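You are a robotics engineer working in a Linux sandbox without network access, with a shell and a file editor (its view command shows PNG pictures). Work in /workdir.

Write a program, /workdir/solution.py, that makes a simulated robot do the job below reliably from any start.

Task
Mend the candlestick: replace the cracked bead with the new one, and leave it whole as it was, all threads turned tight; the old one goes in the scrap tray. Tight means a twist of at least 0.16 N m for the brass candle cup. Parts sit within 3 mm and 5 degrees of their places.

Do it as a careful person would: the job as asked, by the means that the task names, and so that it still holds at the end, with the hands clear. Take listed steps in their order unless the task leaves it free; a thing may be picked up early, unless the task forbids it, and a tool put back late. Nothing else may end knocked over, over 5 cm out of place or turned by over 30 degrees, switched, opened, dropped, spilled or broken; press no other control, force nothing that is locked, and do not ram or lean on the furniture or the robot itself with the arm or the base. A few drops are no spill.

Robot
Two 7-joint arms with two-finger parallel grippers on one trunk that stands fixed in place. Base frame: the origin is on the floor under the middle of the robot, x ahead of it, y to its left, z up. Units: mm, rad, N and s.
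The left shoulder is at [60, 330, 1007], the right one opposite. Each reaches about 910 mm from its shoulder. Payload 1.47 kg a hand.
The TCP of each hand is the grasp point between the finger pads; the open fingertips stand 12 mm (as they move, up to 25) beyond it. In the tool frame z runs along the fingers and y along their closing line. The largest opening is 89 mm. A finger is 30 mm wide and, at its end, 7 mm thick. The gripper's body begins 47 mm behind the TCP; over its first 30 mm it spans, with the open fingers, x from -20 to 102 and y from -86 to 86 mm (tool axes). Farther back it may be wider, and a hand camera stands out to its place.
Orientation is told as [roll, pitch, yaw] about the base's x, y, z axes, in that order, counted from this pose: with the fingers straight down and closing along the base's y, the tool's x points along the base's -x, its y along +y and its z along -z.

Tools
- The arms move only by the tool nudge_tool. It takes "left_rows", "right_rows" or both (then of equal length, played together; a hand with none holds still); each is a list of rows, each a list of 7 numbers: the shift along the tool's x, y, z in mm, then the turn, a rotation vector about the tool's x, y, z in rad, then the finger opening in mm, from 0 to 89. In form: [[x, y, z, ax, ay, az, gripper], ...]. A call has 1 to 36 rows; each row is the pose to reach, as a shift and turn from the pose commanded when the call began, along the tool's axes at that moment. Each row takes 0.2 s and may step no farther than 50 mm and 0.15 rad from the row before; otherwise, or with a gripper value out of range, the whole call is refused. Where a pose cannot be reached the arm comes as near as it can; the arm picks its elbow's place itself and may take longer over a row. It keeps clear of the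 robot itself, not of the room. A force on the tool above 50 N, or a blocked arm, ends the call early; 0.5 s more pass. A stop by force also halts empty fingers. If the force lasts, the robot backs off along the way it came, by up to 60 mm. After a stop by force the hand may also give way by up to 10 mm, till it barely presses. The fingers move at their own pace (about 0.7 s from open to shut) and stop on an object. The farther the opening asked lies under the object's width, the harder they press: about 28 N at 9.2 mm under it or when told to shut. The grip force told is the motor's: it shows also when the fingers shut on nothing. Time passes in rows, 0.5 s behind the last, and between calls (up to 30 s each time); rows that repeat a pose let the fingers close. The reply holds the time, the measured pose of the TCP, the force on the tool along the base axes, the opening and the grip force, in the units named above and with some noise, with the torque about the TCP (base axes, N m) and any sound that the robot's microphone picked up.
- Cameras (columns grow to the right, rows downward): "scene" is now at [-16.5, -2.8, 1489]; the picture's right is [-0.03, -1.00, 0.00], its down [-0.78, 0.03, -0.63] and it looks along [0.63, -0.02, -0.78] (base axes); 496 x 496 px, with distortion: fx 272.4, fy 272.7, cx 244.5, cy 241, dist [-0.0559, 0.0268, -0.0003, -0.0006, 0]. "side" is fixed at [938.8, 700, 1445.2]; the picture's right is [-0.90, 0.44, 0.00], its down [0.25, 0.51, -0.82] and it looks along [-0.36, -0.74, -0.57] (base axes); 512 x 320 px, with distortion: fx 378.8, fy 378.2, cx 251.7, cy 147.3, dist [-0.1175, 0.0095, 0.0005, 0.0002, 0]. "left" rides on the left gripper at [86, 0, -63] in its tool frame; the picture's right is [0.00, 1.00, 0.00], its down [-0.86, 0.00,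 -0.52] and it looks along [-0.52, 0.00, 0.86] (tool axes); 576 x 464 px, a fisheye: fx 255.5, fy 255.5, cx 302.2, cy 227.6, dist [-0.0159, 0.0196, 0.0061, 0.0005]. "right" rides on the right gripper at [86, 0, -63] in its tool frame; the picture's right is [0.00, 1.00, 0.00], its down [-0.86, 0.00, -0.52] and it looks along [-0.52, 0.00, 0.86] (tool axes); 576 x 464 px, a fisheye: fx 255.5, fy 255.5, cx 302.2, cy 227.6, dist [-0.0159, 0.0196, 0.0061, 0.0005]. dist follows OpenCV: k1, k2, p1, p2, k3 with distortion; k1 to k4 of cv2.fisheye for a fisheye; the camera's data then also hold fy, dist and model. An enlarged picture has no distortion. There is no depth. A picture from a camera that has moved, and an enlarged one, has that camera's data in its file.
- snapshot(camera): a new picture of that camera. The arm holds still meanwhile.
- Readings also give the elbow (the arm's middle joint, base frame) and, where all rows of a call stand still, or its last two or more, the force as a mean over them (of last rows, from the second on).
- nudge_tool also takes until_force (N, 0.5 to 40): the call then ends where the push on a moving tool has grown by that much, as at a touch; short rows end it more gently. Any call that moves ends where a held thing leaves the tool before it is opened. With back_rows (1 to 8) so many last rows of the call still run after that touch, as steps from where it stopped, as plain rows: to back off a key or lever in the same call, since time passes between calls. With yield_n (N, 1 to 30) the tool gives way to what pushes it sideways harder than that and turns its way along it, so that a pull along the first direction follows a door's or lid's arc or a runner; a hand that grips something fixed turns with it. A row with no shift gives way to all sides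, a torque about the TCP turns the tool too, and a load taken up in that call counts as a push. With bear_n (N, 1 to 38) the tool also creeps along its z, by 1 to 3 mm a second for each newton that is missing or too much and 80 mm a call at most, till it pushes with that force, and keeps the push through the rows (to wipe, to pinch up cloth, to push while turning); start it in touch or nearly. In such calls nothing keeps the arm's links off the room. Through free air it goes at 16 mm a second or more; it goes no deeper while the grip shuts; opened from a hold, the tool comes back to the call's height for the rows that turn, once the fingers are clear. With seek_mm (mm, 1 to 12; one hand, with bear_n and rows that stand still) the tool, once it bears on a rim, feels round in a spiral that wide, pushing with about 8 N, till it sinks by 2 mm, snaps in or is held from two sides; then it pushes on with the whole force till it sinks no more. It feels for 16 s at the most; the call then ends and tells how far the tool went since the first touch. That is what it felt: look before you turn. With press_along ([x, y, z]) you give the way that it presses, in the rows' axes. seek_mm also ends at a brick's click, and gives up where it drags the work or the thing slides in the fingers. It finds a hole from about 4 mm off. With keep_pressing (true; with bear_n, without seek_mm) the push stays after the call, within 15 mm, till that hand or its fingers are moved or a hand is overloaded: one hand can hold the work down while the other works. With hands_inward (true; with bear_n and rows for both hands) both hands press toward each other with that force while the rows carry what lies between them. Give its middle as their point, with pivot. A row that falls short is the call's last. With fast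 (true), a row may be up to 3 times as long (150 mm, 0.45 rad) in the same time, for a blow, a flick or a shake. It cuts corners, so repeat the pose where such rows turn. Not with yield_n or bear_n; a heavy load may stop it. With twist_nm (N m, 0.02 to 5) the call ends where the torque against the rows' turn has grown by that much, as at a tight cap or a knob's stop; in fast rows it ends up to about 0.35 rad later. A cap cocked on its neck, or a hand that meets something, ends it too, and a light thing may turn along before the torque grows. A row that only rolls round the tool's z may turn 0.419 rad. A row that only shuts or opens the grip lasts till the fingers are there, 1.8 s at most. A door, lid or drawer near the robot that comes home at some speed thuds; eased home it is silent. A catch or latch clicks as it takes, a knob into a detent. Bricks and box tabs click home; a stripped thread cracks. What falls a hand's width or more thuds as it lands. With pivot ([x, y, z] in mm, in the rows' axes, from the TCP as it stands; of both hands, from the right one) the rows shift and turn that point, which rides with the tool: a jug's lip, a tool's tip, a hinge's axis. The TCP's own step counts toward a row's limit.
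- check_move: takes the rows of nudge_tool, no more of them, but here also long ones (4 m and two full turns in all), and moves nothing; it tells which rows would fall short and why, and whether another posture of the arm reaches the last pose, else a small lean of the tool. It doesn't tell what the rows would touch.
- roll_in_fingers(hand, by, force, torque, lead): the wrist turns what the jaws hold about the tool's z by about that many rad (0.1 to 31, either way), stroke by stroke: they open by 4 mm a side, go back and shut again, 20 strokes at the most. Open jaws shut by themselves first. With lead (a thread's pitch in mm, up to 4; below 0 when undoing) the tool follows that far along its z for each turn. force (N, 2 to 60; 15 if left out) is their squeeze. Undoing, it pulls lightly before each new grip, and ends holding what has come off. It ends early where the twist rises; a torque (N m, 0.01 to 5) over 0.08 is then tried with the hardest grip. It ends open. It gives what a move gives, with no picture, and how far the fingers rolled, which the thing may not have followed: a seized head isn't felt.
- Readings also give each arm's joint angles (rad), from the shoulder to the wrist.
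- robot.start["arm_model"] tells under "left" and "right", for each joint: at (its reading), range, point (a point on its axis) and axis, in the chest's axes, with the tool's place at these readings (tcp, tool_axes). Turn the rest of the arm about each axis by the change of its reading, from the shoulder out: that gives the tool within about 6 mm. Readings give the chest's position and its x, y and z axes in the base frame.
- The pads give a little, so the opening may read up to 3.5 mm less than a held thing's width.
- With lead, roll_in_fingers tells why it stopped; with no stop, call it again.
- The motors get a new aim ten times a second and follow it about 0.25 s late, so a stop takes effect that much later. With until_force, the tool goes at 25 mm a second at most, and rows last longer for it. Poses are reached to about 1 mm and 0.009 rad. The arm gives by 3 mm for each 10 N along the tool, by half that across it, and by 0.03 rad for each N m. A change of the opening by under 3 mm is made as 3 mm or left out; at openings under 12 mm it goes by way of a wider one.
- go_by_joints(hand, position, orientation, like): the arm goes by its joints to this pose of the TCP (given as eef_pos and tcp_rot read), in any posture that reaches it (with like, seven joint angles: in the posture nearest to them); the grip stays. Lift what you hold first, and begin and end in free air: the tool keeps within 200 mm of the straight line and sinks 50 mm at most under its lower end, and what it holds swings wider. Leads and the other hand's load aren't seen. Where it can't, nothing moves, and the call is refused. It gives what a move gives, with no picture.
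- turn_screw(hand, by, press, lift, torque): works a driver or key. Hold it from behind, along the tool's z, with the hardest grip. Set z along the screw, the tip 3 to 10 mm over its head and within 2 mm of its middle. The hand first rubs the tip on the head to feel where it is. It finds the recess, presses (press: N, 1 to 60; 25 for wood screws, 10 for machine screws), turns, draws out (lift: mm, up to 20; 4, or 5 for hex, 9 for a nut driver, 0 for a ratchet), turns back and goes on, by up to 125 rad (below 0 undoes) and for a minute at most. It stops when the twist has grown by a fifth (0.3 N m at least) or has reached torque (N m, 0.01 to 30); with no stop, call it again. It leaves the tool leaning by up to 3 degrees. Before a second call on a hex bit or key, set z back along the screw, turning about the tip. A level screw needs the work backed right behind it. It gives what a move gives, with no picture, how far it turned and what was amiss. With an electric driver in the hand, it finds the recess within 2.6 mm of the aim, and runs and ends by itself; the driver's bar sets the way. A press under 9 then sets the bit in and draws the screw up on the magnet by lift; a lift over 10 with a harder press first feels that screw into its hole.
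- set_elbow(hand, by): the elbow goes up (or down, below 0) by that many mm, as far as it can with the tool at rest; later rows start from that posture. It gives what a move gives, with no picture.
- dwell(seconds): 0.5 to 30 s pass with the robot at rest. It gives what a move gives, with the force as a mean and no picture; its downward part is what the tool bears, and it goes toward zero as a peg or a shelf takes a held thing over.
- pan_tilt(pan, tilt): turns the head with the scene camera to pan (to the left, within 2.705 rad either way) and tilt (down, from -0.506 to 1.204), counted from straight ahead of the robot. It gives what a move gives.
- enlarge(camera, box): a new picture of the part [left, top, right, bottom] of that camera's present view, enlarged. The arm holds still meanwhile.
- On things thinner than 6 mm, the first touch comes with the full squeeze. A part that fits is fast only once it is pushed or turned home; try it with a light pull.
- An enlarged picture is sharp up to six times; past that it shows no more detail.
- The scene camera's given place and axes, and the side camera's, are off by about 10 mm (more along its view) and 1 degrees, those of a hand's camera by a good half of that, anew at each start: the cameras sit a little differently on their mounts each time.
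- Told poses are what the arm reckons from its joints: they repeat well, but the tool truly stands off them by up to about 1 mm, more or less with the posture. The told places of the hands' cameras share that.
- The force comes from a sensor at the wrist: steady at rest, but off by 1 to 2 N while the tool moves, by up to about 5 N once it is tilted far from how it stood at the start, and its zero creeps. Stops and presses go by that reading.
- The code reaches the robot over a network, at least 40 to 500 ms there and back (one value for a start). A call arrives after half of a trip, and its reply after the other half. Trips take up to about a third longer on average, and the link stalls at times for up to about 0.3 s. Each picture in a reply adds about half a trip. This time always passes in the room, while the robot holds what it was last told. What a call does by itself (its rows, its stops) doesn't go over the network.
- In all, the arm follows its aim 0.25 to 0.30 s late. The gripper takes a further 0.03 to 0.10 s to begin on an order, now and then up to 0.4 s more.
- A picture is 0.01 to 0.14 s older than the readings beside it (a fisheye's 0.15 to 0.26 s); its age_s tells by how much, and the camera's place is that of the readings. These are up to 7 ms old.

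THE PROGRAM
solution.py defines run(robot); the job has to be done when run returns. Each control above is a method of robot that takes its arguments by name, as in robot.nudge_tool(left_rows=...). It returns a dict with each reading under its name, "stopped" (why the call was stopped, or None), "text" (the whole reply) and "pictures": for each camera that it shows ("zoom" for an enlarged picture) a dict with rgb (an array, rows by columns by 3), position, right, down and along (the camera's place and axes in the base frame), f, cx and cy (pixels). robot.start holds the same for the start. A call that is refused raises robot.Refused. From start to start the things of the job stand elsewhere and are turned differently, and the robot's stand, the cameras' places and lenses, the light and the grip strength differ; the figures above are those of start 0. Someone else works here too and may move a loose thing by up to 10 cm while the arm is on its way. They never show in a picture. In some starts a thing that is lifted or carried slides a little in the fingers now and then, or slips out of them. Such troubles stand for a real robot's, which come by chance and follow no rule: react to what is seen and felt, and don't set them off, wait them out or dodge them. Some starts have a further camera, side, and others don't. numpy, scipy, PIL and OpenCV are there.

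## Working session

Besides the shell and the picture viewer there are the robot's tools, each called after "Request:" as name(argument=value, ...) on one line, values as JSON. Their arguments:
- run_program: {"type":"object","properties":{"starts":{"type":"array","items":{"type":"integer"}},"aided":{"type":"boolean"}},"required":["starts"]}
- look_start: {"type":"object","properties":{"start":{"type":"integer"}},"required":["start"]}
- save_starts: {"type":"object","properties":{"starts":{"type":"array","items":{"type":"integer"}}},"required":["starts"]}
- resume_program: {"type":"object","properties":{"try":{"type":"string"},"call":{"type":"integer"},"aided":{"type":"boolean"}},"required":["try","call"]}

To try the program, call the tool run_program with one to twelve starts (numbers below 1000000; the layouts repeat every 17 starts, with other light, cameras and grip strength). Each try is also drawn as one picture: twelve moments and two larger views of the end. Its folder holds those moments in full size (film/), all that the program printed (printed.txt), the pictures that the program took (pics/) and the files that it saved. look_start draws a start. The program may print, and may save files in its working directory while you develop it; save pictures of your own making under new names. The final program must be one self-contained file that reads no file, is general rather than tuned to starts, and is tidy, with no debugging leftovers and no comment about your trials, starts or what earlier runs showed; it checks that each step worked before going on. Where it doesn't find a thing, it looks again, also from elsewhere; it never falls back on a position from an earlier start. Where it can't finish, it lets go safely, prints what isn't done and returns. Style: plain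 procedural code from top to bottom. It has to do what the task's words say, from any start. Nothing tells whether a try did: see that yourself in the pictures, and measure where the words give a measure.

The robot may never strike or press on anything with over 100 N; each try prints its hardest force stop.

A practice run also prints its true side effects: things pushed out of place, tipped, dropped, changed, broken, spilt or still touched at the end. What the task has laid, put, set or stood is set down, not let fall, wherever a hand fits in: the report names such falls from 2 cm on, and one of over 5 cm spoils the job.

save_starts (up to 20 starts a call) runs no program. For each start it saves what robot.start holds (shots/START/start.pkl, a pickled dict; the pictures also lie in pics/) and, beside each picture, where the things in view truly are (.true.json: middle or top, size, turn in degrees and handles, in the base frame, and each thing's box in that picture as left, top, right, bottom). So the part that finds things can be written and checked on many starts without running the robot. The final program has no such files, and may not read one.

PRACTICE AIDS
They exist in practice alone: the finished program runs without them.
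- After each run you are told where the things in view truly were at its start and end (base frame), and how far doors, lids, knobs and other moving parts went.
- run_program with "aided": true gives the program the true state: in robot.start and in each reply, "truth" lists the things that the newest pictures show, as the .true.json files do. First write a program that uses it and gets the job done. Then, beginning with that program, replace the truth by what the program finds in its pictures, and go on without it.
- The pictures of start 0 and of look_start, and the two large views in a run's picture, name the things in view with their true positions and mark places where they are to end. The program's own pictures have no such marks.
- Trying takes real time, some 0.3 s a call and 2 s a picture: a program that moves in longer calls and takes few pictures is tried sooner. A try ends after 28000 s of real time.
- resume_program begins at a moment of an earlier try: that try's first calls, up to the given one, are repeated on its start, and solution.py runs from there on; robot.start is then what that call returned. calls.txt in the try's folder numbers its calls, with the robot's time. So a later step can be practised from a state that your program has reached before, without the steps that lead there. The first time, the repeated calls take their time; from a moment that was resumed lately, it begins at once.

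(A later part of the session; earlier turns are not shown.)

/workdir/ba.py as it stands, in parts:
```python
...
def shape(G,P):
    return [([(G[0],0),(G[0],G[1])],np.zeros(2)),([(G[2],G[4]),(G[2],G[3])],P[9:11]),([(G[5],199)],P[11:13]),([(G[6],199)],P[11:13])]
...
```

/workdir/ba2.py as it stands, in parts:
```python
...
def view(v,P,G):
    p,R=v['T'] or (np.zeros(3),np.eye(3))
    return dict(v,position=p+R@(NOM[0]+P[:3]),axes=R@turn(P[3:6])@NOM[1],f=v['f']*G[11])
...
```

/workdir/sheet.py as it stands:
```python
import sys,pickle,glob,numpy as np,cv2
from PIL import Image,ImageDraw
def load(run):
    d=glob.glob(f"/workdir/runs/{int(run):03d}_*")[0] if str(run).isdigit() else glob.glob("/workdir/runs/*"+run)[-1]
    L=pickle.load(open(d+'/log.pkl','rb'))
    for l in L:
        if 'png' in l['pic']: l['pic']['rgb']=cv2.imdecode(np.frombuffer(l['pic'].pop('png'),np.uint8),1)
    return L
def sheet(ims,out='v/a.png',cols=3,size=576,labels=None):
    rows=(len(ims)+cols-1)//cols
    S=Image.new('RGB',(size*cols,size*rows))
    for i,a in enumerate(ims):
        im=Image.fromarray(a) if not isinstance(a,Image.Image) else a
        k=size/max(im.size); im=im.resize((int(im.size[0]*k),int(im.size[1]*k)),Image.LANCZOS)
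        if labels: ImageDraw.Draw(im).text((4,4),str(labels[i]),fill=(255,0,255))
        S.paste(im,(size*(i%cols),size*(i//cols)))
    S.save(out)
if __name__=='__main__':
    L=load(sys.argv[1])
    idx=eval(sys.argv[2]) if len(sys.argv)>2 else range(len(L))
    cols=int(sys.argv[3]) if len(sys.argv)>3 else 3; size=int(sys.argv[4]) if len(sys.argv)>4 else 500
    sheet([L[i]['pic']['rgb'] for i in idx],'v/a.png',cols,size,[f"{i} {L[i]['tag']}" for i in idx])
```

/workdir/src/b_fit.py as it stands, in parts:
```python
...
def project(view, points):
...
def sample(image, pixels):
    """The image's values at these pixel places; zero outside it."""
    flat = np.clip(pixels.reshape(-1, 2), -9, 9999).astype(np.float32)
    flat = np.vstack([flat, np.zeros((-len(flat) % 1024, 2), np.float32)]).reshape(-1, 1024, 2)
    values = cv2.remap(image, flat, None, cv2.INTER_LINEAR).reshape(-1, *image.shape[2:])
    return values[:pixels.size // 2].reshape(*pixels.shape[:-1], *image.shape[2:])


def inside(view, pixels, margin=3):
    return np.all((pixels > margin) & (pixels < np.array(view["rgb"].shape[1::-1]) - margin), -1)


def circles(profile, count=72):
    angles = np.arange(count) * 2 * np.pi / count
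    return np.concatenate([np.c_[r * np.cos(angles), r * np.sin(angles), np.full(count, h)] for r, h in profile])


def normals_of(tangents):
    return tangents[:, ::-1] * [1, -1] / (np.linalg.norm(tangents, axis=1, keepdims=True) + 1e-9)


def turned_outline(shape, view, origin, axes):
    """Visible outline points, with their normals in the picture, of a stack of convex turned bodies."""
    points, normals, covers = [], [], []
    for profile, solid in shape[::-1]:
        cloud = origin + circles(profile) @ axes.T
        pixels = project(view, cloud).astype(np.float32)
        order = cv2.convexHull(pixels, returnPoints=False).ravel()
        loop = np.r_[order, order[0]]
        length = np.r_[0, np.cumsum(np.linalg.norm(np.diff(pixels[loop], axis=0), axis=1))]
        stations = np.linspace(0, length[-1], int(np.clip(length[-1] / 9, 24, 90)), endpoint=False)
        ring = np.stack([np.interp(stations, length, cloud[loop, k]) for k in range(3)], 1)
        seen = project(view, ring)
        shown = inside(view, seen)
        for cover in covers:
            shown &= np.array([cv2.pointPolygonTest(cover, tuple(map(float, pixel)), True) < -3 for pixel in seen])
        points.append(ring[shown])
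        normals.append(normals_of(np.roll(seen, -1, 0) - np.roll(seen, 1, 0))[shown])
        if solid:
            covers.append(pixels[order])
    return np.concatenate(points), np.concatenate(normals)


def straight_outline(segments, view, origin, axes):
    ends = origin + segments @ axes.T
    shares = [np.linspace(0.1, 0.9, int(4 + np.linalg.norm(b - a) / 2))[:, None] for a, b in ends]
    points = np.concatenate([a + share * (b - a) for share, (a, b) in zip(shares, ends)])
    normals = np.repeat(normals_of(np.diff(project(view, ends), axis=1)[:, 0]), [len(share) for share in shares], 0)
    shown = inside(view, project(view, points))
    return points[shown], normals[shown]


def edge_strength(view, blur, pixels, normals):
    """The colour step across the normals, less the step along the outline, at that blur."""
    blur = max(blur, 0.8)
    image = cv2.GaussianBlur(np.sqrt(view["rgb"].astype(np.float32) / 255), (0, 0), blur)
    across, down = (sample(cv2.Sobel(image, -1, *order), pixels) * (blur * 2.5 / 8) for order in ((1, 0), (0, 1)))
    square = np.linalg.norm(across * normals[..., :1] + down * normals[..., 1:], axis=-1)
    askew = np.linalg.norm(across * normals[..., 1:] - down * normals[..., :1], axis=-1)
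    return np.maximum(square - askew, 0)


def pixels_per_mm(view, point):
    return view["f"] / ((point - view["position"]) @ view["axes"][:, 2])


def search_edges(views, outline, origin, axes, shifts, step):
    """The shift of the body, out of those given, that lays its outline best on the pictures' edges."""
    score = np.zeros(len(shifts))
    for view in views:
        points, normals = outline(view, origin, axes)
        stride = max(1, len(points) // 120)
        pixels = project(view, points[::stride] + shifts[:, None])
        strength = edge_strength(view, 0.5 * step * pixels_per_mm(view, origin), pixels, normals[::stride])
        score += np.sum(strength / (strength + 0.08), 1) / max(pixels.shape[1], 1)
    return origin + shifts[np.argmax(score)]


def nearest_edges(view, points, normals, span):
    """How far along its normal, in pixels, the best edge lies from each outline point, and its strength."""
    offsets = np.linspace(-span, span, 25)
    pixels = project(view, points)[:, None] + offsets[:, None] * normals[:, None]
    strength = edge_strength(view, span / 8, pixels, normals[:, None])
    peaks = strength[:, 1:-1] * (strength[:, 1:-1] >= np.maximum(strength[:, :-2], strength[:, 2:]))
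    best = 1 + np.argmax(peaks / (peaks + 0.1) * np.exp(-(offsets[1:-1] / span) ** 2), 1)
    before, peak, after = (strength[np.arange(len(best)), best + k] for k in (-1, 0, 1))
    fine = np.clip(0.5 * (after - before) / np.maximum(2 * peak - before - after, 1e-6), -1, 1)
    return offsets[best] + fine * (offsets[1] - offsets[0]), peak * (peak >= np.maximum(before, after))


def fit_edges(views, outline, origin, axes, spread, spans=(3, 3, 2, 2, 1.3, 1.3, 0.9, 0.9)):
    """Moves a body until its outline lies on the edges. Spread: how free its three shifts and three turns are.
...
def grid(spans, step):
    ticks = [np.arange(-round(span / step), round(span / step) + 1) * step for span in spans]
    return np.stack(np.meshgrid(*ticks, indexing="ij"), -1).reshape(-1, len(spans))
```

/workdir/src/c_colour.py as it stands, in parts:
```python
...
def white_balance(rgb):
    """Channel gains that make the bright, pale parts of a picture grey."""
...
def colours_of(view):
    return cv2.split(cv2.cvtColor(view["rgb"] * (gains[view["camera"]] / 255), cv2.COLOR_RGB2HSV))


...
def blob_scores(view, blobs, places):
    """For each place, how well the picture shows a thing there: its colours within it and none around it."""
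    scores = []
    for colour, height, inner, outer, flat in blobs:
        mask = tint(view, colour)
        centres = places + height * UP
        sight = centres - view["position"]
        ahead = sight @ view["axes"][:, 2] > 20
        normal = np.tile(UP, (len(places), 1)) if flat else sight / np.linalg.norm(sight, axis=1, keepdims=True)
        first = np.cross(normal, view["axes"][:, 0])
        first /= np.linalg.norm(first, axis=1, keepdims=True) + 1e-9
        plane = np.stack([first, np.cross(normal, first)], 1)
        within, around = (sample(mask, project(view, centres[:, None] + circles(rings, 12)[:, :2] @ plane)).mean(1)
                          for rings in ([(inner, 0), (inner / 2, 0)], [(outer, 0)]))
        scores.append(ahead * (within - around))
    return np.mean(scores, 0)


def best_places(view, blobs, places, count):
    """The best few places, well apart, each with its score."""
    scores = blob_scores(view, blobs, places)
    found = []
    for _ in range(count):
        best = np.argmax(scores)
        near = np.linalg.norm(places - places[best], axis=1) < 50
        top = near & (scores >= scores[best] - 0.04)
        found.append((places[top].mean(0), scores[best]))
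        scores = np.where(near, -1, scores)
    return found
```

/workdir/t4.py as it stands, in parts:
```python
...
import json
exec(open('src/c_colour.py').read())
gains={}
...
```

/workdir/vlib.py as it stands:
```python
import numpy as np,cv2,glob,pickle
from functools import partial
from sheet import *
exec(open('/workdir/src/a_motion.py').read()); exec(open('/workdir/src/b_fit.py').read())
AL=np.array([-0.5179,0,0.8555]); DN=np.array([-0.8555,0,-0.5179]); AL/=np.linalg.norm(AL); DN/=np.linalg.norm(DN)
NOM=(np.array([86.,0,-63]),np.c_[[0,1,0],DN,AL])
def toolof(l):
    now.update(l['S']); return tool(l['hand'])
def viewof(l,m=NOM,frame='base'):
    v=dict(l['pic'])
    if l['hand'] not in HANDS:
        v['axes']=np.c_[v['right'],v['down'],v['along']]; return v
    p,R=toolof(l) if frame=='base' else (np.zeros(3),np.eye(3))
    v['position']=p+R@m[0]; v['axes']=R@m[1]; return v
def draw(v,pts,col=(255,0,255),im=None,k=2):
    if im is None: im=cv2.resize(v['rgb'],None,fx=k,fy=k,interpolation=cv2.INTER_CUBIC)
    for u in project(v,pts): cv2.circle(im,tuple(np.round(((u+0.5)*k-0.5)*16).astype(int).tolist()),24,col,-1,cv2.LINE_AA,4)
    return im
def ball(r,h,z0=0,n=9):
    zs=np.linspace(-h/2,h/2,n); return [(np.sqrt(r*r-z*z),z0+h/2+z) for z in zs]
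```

```bash
cd /workdir && cat > src/a_motion.py <<'EOF'
"""Replace the cracked bead of a beaded candlestick. Units: mm, rad, N."""
from functools import partial

import cv2
import numpy as np
from scipy import ndimage
from scipy.spatial.transform import Rotation

# ---------------------------------------------------------------- the robot and the things

HANDS = ("left", "right")
SHOULDER = {"left": np.array([60.0, 330.0, 1007.0]), "right": np.array([60.0, -330.0, 1007.0])}
REACH = 636.0
UP = np.array([0.0, 0.0, 1.0])
OPEN, SHUT = 60.0, 0.0
LENS_PLACE = np.array([86.0, 0.0, -63.0])
LENS_AXES = np.array([[0.0, -0.8555, -0.5178], [1.0, 0.0, 0.0], [0.0, -0.5178, 0.8555]])
FINGER_EDGES = np.array([[[14.6, 2.5, 20.05], [14.6, 7, 20.05]], [[14.6, 7.8, 20], [14.6, 7.8, 2]],
                         [[6.3, 11.5, 11], [6.3, 14.5, 11]], [[6.3, 14.94, 11], [6.3, 14.94, -6]],
                         [[12, 0.29, 20.1], [-12, 0.29, 20.1]], [[-15.15, 0.29, 17], [-15.15, 0.29, -15]]])
USUAL_TABLE_HEIGHT = 740.0
OVERHEAD = 300.0
ROD_HEIGHT = 171.0
TWIST = 0.25


def bead_shape(radius, height):
    """Shapes are lists of turned bodies from the bottom up, each with its (radius, height) profile and its kind."""
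    def profile(heights):
        return [(radius * np.sqrt(1 - (h / (0.89 * radius)) ** 2), h) for h in heights]
    body = profile(np.linspace(-height / 2, height / 2, 9))
    return [(body, "solid"), (profile([-0.24 * height]), "band"), (profile([0.24 * height]), "band")]


def raised(shape, rise):
    return [([(r, h + rise) for r, h in profile], kind) for profile, kind in shape]


BASE_SHAPE = [([(45.9, 2.6), (45.9, 6.1)], "solid"), *raised(bead_shape(23, 34)[:1], 43), *raised(bead_shape(21, 31)[:1], 84.3)]
PAN_SHAPE = [([(26, -0.8), (26, 7.5)], "solid"), ([(24.4, 7.5)], "rim")]
CUP_SHAPE = [([(12.8, -10), (12.8, 15)], "solid"), ([(15, 17), (15, 19)], "solid"), ([(10.85, 19)], "rim")]

# seat: height of the middle over the table when on the rod; hold: the TCP over the middle; width: as the jaws read it
PARTS = {
    "cracked bead": dict(shape=bead_shape(19, 29), radius=19, height=29, seat=114.3, hold=16, width=36.3),
    "new bead": dict(shape=bead_shape(19, 29), radius=19, height=29, seat=114.3, hold=16, width=36.3),
    "red bead": dict(shape=bead_shape(16.4, 26), radius=16.4, height=26, seat=142.2, hold=15, width=31.5),
    "drip pan": dict(shape=PAN_SHAPE, radius=26, height=15, seat=162.5, hold=18.5, width=50.4),
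    "candle cup": dict(shape=CUP_SHAPE, radius=15, height=38, seat=180, hold=21, width=27.8),
}

HUES = {"brass": (43, 13), "orange": (23, 11), "red": (355, 16), "blue": (225, 25), "green": (155, 30)}
# patches of colour: (colour, height over the table, a radius within it, a radius around it, whether it lies flat)
BLOBS = {
    "candlestick": [("brass", 4, 42, 58, True), ("blue", 38, 15, 32, False), ("green", 84, 14, 29, False)],
    "scrap tray": [("red", 4, 42, 82, True), ("red", 26, 42, 82, True)],
    "cracked bead": [("orange", 18, 14, 25, False)],
    "new bead": [("orange", 18, 14, 25, False)],
    "red bead": [("red", 13, 12, 22, False)],
    "drip pan": [("brass", 11, 21, 36, True)],
    "candle cup": [("brass", 19, 11, 29, False)],
}

now = {}      # the newest readings
world = {}    # the table's height, the hands' roles and the map of the bare table
places = {}   # the middle of the underside of each thing that stands on the table
stack = []    # the parts on the rod over the green bead
held = {}     # the name of the part in a hand, that hand, and the part's middle and axes in the tool's frame
cameras = {}  # each camera's last whole picture, its colour gains and its mounting


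class Trouble(Exception):
    """A step has not worked."""


class Lost(Trouble):
    """A part is not in the hand, or not where it was."""


# ---------------------------------------------------------------- poses and moves

def turn(vector):
    return Rotation.from_rotvec(vector).as_matrix()


def swing(start, end):
    """The shortest rotation vector that takes one direction to another."""
    normal = np.cross(start, end)
    return normal / (np.linalg.norm(normal) + 1e-12) * np.arctan2(np.linalg.norm(normal), start @ end)


def level(angle):
    return np.array([np.cos(angle), np.sin(angle), 0.0])


def bearing(vector):
    return np.arctan2(vector[1], vector[0])


def wrap(angle):
    return (angle + np.pi) % (2 * np.pi) - np.pi


def apart(a, b):
    return np.linalg.norm((a - b)[..., :2], axis=-1)


def make_pose(position, heading, lean=0.0, toward=0.0):
    """Position, heading of the camera's side, and the lean of the fingers toward a bearing."""
    return np.array([*position, heading, lean * np.sin(toward), -lean * np.cos(toward)], float)


def axes_of(pose):
    return turn([pose[4], pose[5], 0]) @ turn(pose[3] * UP) @ np.diag([1.0, -1.0, -1.0])


def shifted(pose, shift):
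    return pose + np.array([*shift, 0, 0, 0])


def drawn_back(pose, distance):
    return shifted(pose, -distance * axes_of(pose)[:, 2])


def note(reply):
    now.update({key: value for key, value in reply.items() if key.startswith(HANDS)})
    return reply


def tool(hand):
    axes = Rotation.from_euler("xyz", now[hand + "_tcp_rot"]).as_matrix() @ np.diag([-1.0, 1.0, -1.0])
    return np.array(now[hand + "_eef_pos"], float), axes


def outward(hand, position):
    return bearing(np.asarray(position)[:2] - SHOULDER[hand][:2])


def nearer_hand(position):
    return min(HANDS, key=lambda hand: apart(position, SHOULDER[hand]))


def pose_now(hand):
    """The hand's pose, with the heading counted on the same side as its wrist joint stands."""
    position, axes = tool(hand)
    pose = np.r_[position, 0, swing(-UP, axes[:, 2])[:2]]
    heading = bearing(turn([pose[4], pose[5], 0]).T @ axes[:, 0])
    near = outward(hand, position) + now[hand + "_joint angles"][6] * (1 if hand == "left" else -1)
    pose[3] = near + wrap(heading - near)
    return pose


def wrist_of(hand, pose):
    z = axes_of(pose)[:, 2]
    back = pose[:3] - 247 * z
    side = SHOULDER[hand] - back
    side -= z * (side @ z)
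    return back + 76 * side / np.linalg.norm(side)


def spare_reach(hand, pose):
    return REACH - np.linalg.norm(wrist_of(hand, pose) - SHOULDER[hand])


def within_reach(hand, pose):
    while spare_reach(hand, pose) < 0 and apart(pose[:3], SHOULDER[hand]) > 300:
        pose = shifted(pose, -4 * level(outward(hand, pose)))
    return pose


def stack_height():
    return PARTS[stack[-1]]["seat"] + PARTS[stack[-1]]["height"] / 2 if stack else 100.0


def columns(but=None):
    """Upright cylinders that cover the things on the table: rows of x, y, z of the foot, radius and height."""
    sizes = {name: [(part["radius"], part["height"])] for name, part in PARTS.items()}
    sizes["scrap tray"] = [(68, 28)]
    sizes["candlestick"] = [(46, 12), (26, stack_height()), (4, ROD_HEIGHT)]
    return np.array([[*place, *size] for name, place in places.items() if name != but for size in sizes[name]]).reshape(-1, 5)


def clearance(hand, pose, width, but=None):
    """The least gap between the things on the table and the arm with its hand and load."""
    side = width / 2
    balls = [[0, sign * (side + out), z, radius] for sign in (-1, 1) for out, z, radius in ((4, 8, 17), (20, -45, 24))]
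    balls += [[86, 0, -63, 22], [60, 0, -110, 22], [0, 0, -85, 42], [0, 0, -130, 48], [0, 0, -180, 48], [0, 0, -247, 50]]
    if held.get("hand") == hand:
        balls.append([*held["middle"], PARTS[held["name"]]["radius"] + 4])
    balls = np.array(balls, float)
    points = np.vstack([pose[:3] + balls[:, :3] @ axes_of(pose).T, np.linspace(SHOULDER[hand], wrist_of(hand, pose), 14)])
    things = columns(but)[:, None]
    aside = np.maximum(apart(points, things[..., :3]) - things[..., 3], 0)
    above = np.maximum(points[:, 2] - things[..., 2] - things[..., 4], 0)
    return np.min(np.hypot(aside, above) - np.r_[balls[:, 3], np.full(14, 55.0)], initial=1000)


def steps_along(poses, step):
    path = []
    for a, b in zip(poses, poses[1:]):
        count = max(np.linalg.norm((b - a)[:3]) / step, (abs(b[3] - a[3]) + np.linalg.norm((b - a)[4:])) / 0.13, 1)
        path += list(np.linspace(a, b, int(np.ceil(count)) + 1)[1:])
    return path


def check_load(hand):
    if held.get("hand") == hand and now[hand + "_width"] < 8:
        name = held["name"]
        places[name] = np.r_[tool(hand)[0][:2], world["table"]]
        held.clear()
        raise Lost(f"the {name} has slipped out of the fingers")


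def move(robot, hand, poses, width, step=30.0, rest=0, **options):
    """Goes in straight lines through the poses. Tells why it has ended early, if it has."""
    path = steps_along([pose_now(hand), *poses], step)
    path += path[-1:] * rest
    while path:
        position, axes = tool(hand)
        rows = []
        while path and len(rows) < 36:
            rotation = Rotation.from_matrix(axes.T @ axes_of(path[0])).as_rotvec()
            row = np.r_[axes.T @ (path[0][:3] - position), rotation, width]
            gap = row - (rows[-1] if rows else 0)
            if np.linalg.norm(gap[:3]) > 48 or np.linalg.norm(gap[3:6]) > 0.145 or np.linalg.norm(rotation) > 2.4:
                break
            rows.append(row)
            path.pop(0)
        if not rows:
            raise Trouble(f"the {hand} arm does not follow its path")
        reply = note(robot.nudge_tool(**{hand + "_rows": np.array(rows).tolist()}, **options))
        check_load(hand)
        if reply["stopped"]:
            return reply["stopped"]
    return None


def travel(robot, hand, goal, width=OPEN, overhead=False):
    """Goes through free air to a pose, by the lowest route that keeps the whole arm off the things."""
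    start = pose_now(hand)
    loaded = held.get("hand") == hand
    span = now[hand + "_width"] if loaded else width
    top = max(start[2], goal[2])
    heights = [max(top, world["table"] + rise) for rise in ((OVERHEAD, 340) if overhead else (0, 130, 260, OVERHEAD, 340))]
    routes = [] if overhead else [[goal]]
    for z in heights:
        routes.append([within_reach(hand, shifted(end, (z - end[2]) * UP)) for end in (start, goal)] + [goal])
    wanted = min(25, clearance(hand, start, span) - 2, clearance(hand, goal, span) - 2)
    gaps = [min(wanted, *(clearance(hand, pose, span) for pose in steps_along([start, *route], 15))) for route in routes]
    stopped = move(robot, hand, routes[int(np.argmax(gaps))], SHUT if loaded else width, rest=1)
    if stopped or np.linalg.norm(tool(hand)[0] - goal[:3]) > 8:
        raise Trouble(f"the {hand} hand has not reached {goal[:3].round()}: {stopped}")


def settle(robot, hand, goal, width):
    """Brings the hand exactly to a pose, by small hops where it has missed it."""
    move(robot, hand, [goal], width, step=8, rest=1)
    for _ in range(3):
        if apart(tool(hand)[0], goal[:3]) > 0.35:
            move(robot, hand, [shifted(goal, 2 * UP), goal], width, rest=1)


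def set_width(robot, hand, width):
    note(robot.nudge_tool(**{hand + "_rows": [[0, 0, 0, 0, 0, 0, float(width)]]}))
    return now[hand + "_width"]


def rest_pose(hand):
    side = 1 if hand == "left" else -1
    return make_pose([330, 450 * side, 1130], 0.4 * side)


def unfold(robot, hand):
    """Takes the hand by its joints to its resting place at the robot's side, with the elbow up."""
    pose = rest_pose(hand)
    note(robot.go_by_joints(hand=hand, position=pose[:3].tolist(), orientation=[0.0, 0.0, float(wrap(pose[3] + np.pi))],
                            like=[-0.4, -0.55, 0.0, 2.1, 0.0, 1.6, 0.0]))


def is_resting(hand):
    return np.linalg.norm(tool(hand)[0] - rest_pose(hand)[:3]) < 20


def rest(robot, *hands):
    for hand in hands:
        if not is_resting(hand):
            pose = pose_now(hand)
            over = within_reach(hand, shifted(pose, max(0, world["table"] + OVERHEAD - pose[2]) * UP))
            travel(robot, hand, over)
            travel(robot, hand, rest_pose(hand))


def other(hand):
    return HANDS[hand == "left"]


def reach_out(robot, hand, goal, width=OPEN):
    """Takes a hand to a pose once the other is out of the way; from its rest it comes in over everything."""
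    rest(robot, other(hand))
    if is_resting(hand):
        travel(robot, hand, within_reach(hand, shifted(goal, max(0, world["table"] + OVERHEAD - goal[2]) * UP)), width)
    travel(robot, hand, goal, width)
EOF
python3 - <<'EOF'
s=open('/workdir/src/b_fit.py').read()
old=s[s.index('def turned_outline'):s.index('def pixels_per_mm')]
new='''def turned_outline(shape, view, origin, axes):
    """The visible outline of a shape: points, their normals in the picture, and which of them lie on white bands."""
    points, normals, bands, covers = [], [], [], []
    for profile, kind in shape[::-1]:
        cloud = origin + circles(profile) @ axes.T
        pixels = project(view, cloud).astype(np.float32)
        order = np.arange(len(cloud)) if kind == "band" else cv2.convexHull(pixels, returnPoints=False).ravel()
        loop = np.r_[order, order[0]]
        length = np.r_[0, np.cumsum(np.linalg.norm(np.diff(pixels[loop], axis=0), axis=1))]
        stations = np.linspace(0, length[-1], int(np.clip(length[-1] / 9, 24, 90)), endpoint=False)
        ring = np.stack([np.interp(stations, length, cloud[loop, k]) for k in range(3)], 1)
        seen = project(view, ring)
        shown = inside(view, seen)
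        if kind == "band":
            shown &= np.sum(unit(ring - origin) * unit(view["position"] - ring), 1) > 0.3
        for cover in covers:
            shown &= np.array([cv2.pointPolygonTest(cover, tuple(map(float, pixel)), True) < -3 for pixel in seen])
        points.append(ring[shown])
        normals.append(normals_of(np.roll(seen, -1, 0) - np.roll(seen, 1, 0))[shown])
        bands.append(np.full(shown.sum(), kind == "band"))
        if kind == "solid":
            covers.append(pixels[order])
    return np.concatenate(points), np.concatenate(normals), np.concatenate(bands)


def straight_outline(segments, view, origin, axes):
    ends = origin + segments @ axes.T
    shares = [np.linspace(0.1, 0.9, int(4 + np.linalg.norm(b - a) / 2))[:, None] for a, b in ends]
    points = np.concatenate([a + share * (b - a) for share, (a, b) in zip(shares, ends)])
    normals = np.repeat(normals_of(np.diff(project(view, ends), axis=1)[:, 0]), [len(share) for share in shares], 0)
    shown = inside(view, project(view, points))
    return points[shown], normals[shown], np.zeros(shown.sum(), bool)


def edge_strength(view, blur, pixels, normals, bands, scale):
    """The colour step across the normals, less that along the outline; on bands, how much whiter the line is."""
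    blur = max(blur, 0.8)
    image = cv2.GaussianBlur(np.sqrt(view["rgb"].astype(np.float32) / 255), (0, 0), blur)
    across, down = (sample(cv2.Sobel(image, -1, *order), pixels) * (blur * 2.5 / 8) for order in ((1, 0), (0, 1)))
    square = np.linalg.norm(across * normals[..., :1] + down * normals[..., 1:], axis=-1)
    askew = np.linalg.norm(across * normals[..., 1:] - down * normals[..., :1], axis=-1)
    white = cv2.GaussianBlur(image[..., 2], (0, 0), 0.3 * scale)
    before, line, after = (sample(white, pixels + k * (2 * blur + scale) * normals) for k in (-1, 0, 1))
    return np.maximum(np.where(bands, 2 * line - before - after - abs(before - after) / 2, square - askew), 0)


'''
s=s.replace(old,new)
s=s.replace('''def normals_of(tangents):
    return tangents[:, ::-1] * [1, -1] / (np.linalg.norm(tangents, axis=1, keepdims=True) + 1e-9)
''','''def unit(vectors):
    return vectors / (np.linalg.norm(vectors, axis=-1, keepdims=True) + 1e-9)


def normals_of(tangents):
    return unit(tangents[:, ::-1] * [1, -1])
''')
s=s.replace('''        points, normals = outline(view, origin, axes)
        stride = max(1, len(points) // 120)
        pixels = project(view, points[::stride] + shifts[:, None])
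        strength = edge_strength(view, 0.5 * step * pixels_per_mm(view, origin), pixels, normals[::stride])
        score += np.sum(strength / (strength + 0.08), 1) / max(pixels.shape[1], 1)
''','''        points, normals, bands = (column[::1 + len(column) // 160] for column in outline(view, origin, axes))
        if len(points):
            scale = pixels_per_mm(view, origin)
            strength = edge_strength(view, 0.5 * step * scale, project(view, points + shifts[:, None]), normals, bands, scale)
            score += np.mean(strength / (strength + 0.08), 1)
''')
s=s.replace('''def nearest_edges(view, points, normals, span):
    """How far along its normal, in pixels, the best edge lies from each outline point, and its strength."""
    offsets = np.linspace(-span, span, 25)
    pixels = project(view, points)[:, None] + offsets[:, None] * normals[:, None]
    strength = edge_strength(view, span / 8, pixels, normals[:, None])
''','''def nearest_edges(view, points, normals, bands, span, scale):
    """How far along its normal, in mm, the best edge lies from each outline point, and its strength."""
    span = max(span, 2.5 / scale)
    offsets = np.linspace(-span, span, 25)
    pixels = project(view, points)[:, None] + scale * offsets[:, None] * normals[:, None]
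    strength = edge_strength(view, scale * span / 8, pixels, normals[:, None], bands[:, None], scale)
''')
s=s.replace('''            points, normals = outline(view, origin, axes)
            if len(points) < 10:
                return origin, axes, 0.0
            scale = pixels_per_mm(view, origin)
            offset, strength = nearest_edges(view, points, normals, max(span * scale, 2.5))
            offset /= scale
''','''            points, normals, bands = outline(view, origin, axes)
            scale = pixels_per_mm(view, origin)
            if len(points) < 10 or scale < 0:
                return origin, axes, 0.0
            offset, strength = nearest_edges(view, points, normals, bands, span, scale)
''')
open('/workdir/src/b_fit.py','w').write(s)
EOF
cat > t5.py <<'EOF'
from vlib import *
np.set_printoptions(suppress=True,linewidth=200,precision=2)
A=load(8);B=load(9);C=load(10);D=load('017_start17');E=load('017_start22')
def old(l):
    v=dict(l['pic']); v['axes']=np.c_[v['right'],v['down'],v['along']]; v['position']=np.array(v['position']); return v
ims=[]
for l,name in ((A[3],'candle cup'),(B[6],'candle cup'),(B[11],'drip pan'),(B[13],'drip pan'),(B[18],'red bead'),(B[20],'red bead'),(B[25],'new bead'),(D[14],'new bead')):
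    v=old(l); P=PARTS[name]
    ray=v['axes']@[(288-v['cx'])/v['f'],(288-v['cy'])/v['f'],1]
    best=None
    ol=partial(turned_outline,P['shape'])
    for d in np.arange(90,260,15):
        o=search_edges([v],ol,v['position']+unit(ray)*d,np.eye(3),grid((14,14,0),2)@v['axes'].T,2)
        o,a,q=fit_edges([v],ol,o,np.eye(3),np.array([20,20,20,.1,.1,0]),(3,3,2,2,1.3,1,1,.7,.7))
        if best is None or q>best[2]: best=(o,a,q)
    o,a,q=best; print(name,o,a[:,2]*57.3,round(q,2))
    ims.append(draw(v,ol(v,o,a)[0]))
sheet(ims,'v/a.png',4,470)
EOF
export OMP_NUM_THREADS=1; python3 t5.py
```

```text
candle cup [512.34  29.53 994.29] [-0.7  -1.6  57.27] 0.52
candle cup [617.7  -16.67 764.41] [-0.14 -1.89 57.27] 0.86
drip pan [512.82  25.36 935.48] [-0.39  0.72 57.29] 0.68
drip pan [687.59 -24.53 753.26] [ 0.64  3.43 57.19] 0.78
red bead [512.46  25.21 939.62] [-0.24 -0.75 57.29] 0.9
red bead [639.11  56.24 759.56] [ 0.67 -1.3  57.28] 0.99
new bead [512.55  23.58 940.26] [ 1.27 -0.91 57.28] 0.93
new bead [776.97 169.28 745.86] [-2.09 -0.04 57.26] 1.0
```

View /workdir/v/a.png

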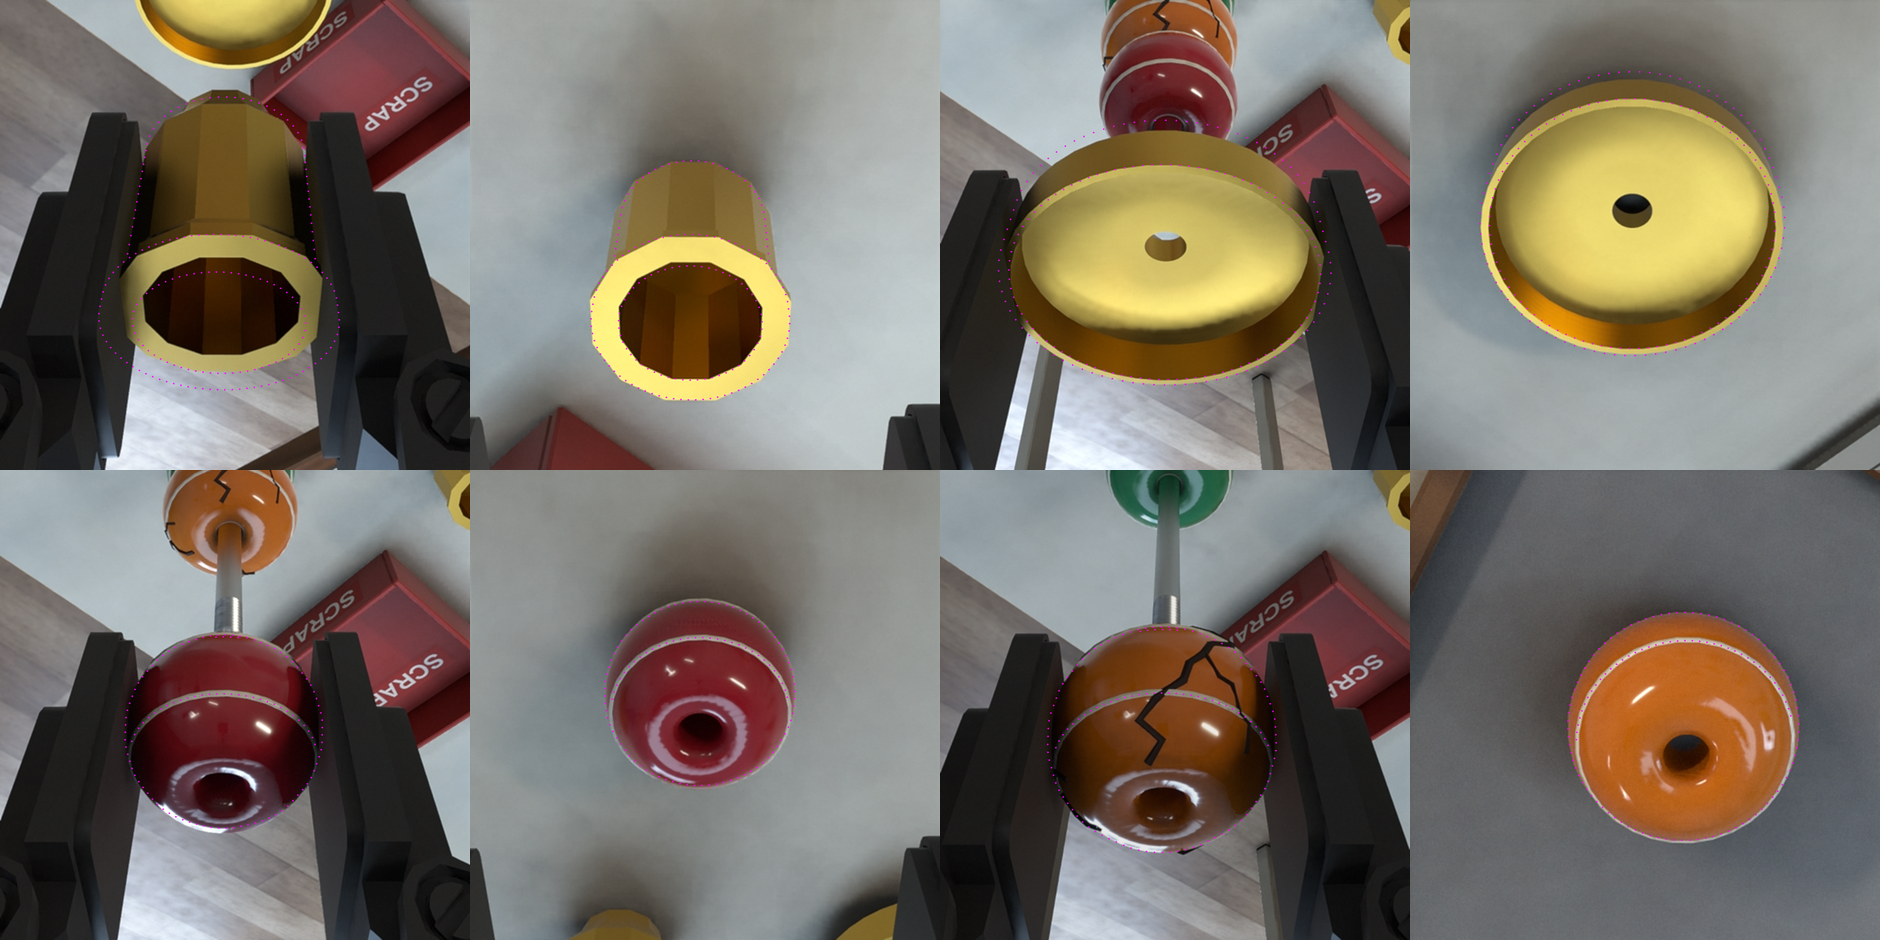

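```bash
cd /workdir && export OMP_NUM_THREADS=1 && python3 - <<'EOF'
s=open('src/c_colour.py').read()
s=s.replace('(gains[view["camera"]] / 255)','(cameras[view["camera"]]["gain"] / 255)')
s=s.replace('''        normal = np.tile(UP, (len(places), 1)) if flat else sight / np.linalg.norm(sight, axis=1, keepdims=True)
        first = np.cross(normal, view["axes"][:, 0])
        first /= np.linalg.norm(first, axis=1, keepdims=True) + 1e-9
''','''        normal = np.tile(UP, (len(cells), 1)) if flat else unit(sight)
        first = unit(np.cross(normal, view["axes"][:, 0]))
''').replace('places','cells').replace('best_cells','best_places').replace('best few cells','best few places')
s=s.replace('np.linalg.norm(cells - cells[best], axis=1)','apart(cells, cells[best])')
s+='''

def pale(view):
    """Where the picture is colourless and smooth, as the bare table is."""
    _, saturation, value = (cv2.GaussianBlur(channel, (0, 0), 1) for channel in colours_of(view))
    return ((saturation < 0.2) & (np.hypot(*np.gradient(np.log(value + 0.02))) < 0.025)).astype(np.float32)


def map_table(view):
    """Notes for cells round the candlestick how much bare table there is about each."""
    cells = places["candlestick"] + grid((400, 400, 0), 5)
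    labels = ndimage.label(sample(pale(view), project(view, cells)).reshape(161, 161) > 0.9)[0].ravel()
    close = labels[(apart(cells, places["candlestick"]) < 75) & (labels > 0)]
    table = np.isin(labels, np.flatnonzero(np.bincount(close, minlength=1) > 0.15 * len(close)))
    world.update(cells=cells, room=5 * ndimage.distance_transform_edt(np.pad(table.reshape(161, 161), 1))[1:-1, 1:-1].ravel())
'''
open('src/c_colour.py','w').write(s)
EOF
cat > t6.py <<'EOF'
from vlib import *
exec(open('src/c_colour.py').read())
P=grid((450,650,0),6)+[620,0,740]
ims=[]
for run in ['016_start8','017_start17','017_start18','017_start20','017_start21','017_start22','017_start26']:
    L=[l for l in load(run) if l['hand']=='scene']
    cameras['scene']=dict(gain=white_balance(L[0]['pic']['rgb']))
    v=viewof(L[-1]); v['camera']='scene'
    places['candlestick']=best_places(v,BLOBS['candlestick'],P,1)[0][0]
    map_table(v); im=v['rgb'].copy()
    for lo,col in((1,(0,255,255)),(45,(0,255,0)),(70,(255,0,255))):
        for u in project(v,world['cells'][world['room']>=lo][::3]): cv2.circle(im,tuple(np.round(u).astype(int).tolist()),0 if lo==1 else 1,col,-1)
    ims.append(im[:400])
sheet(ims,'v/a.png',4,496)
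EOF
python3 t6.py
```

```text
(no output)
```

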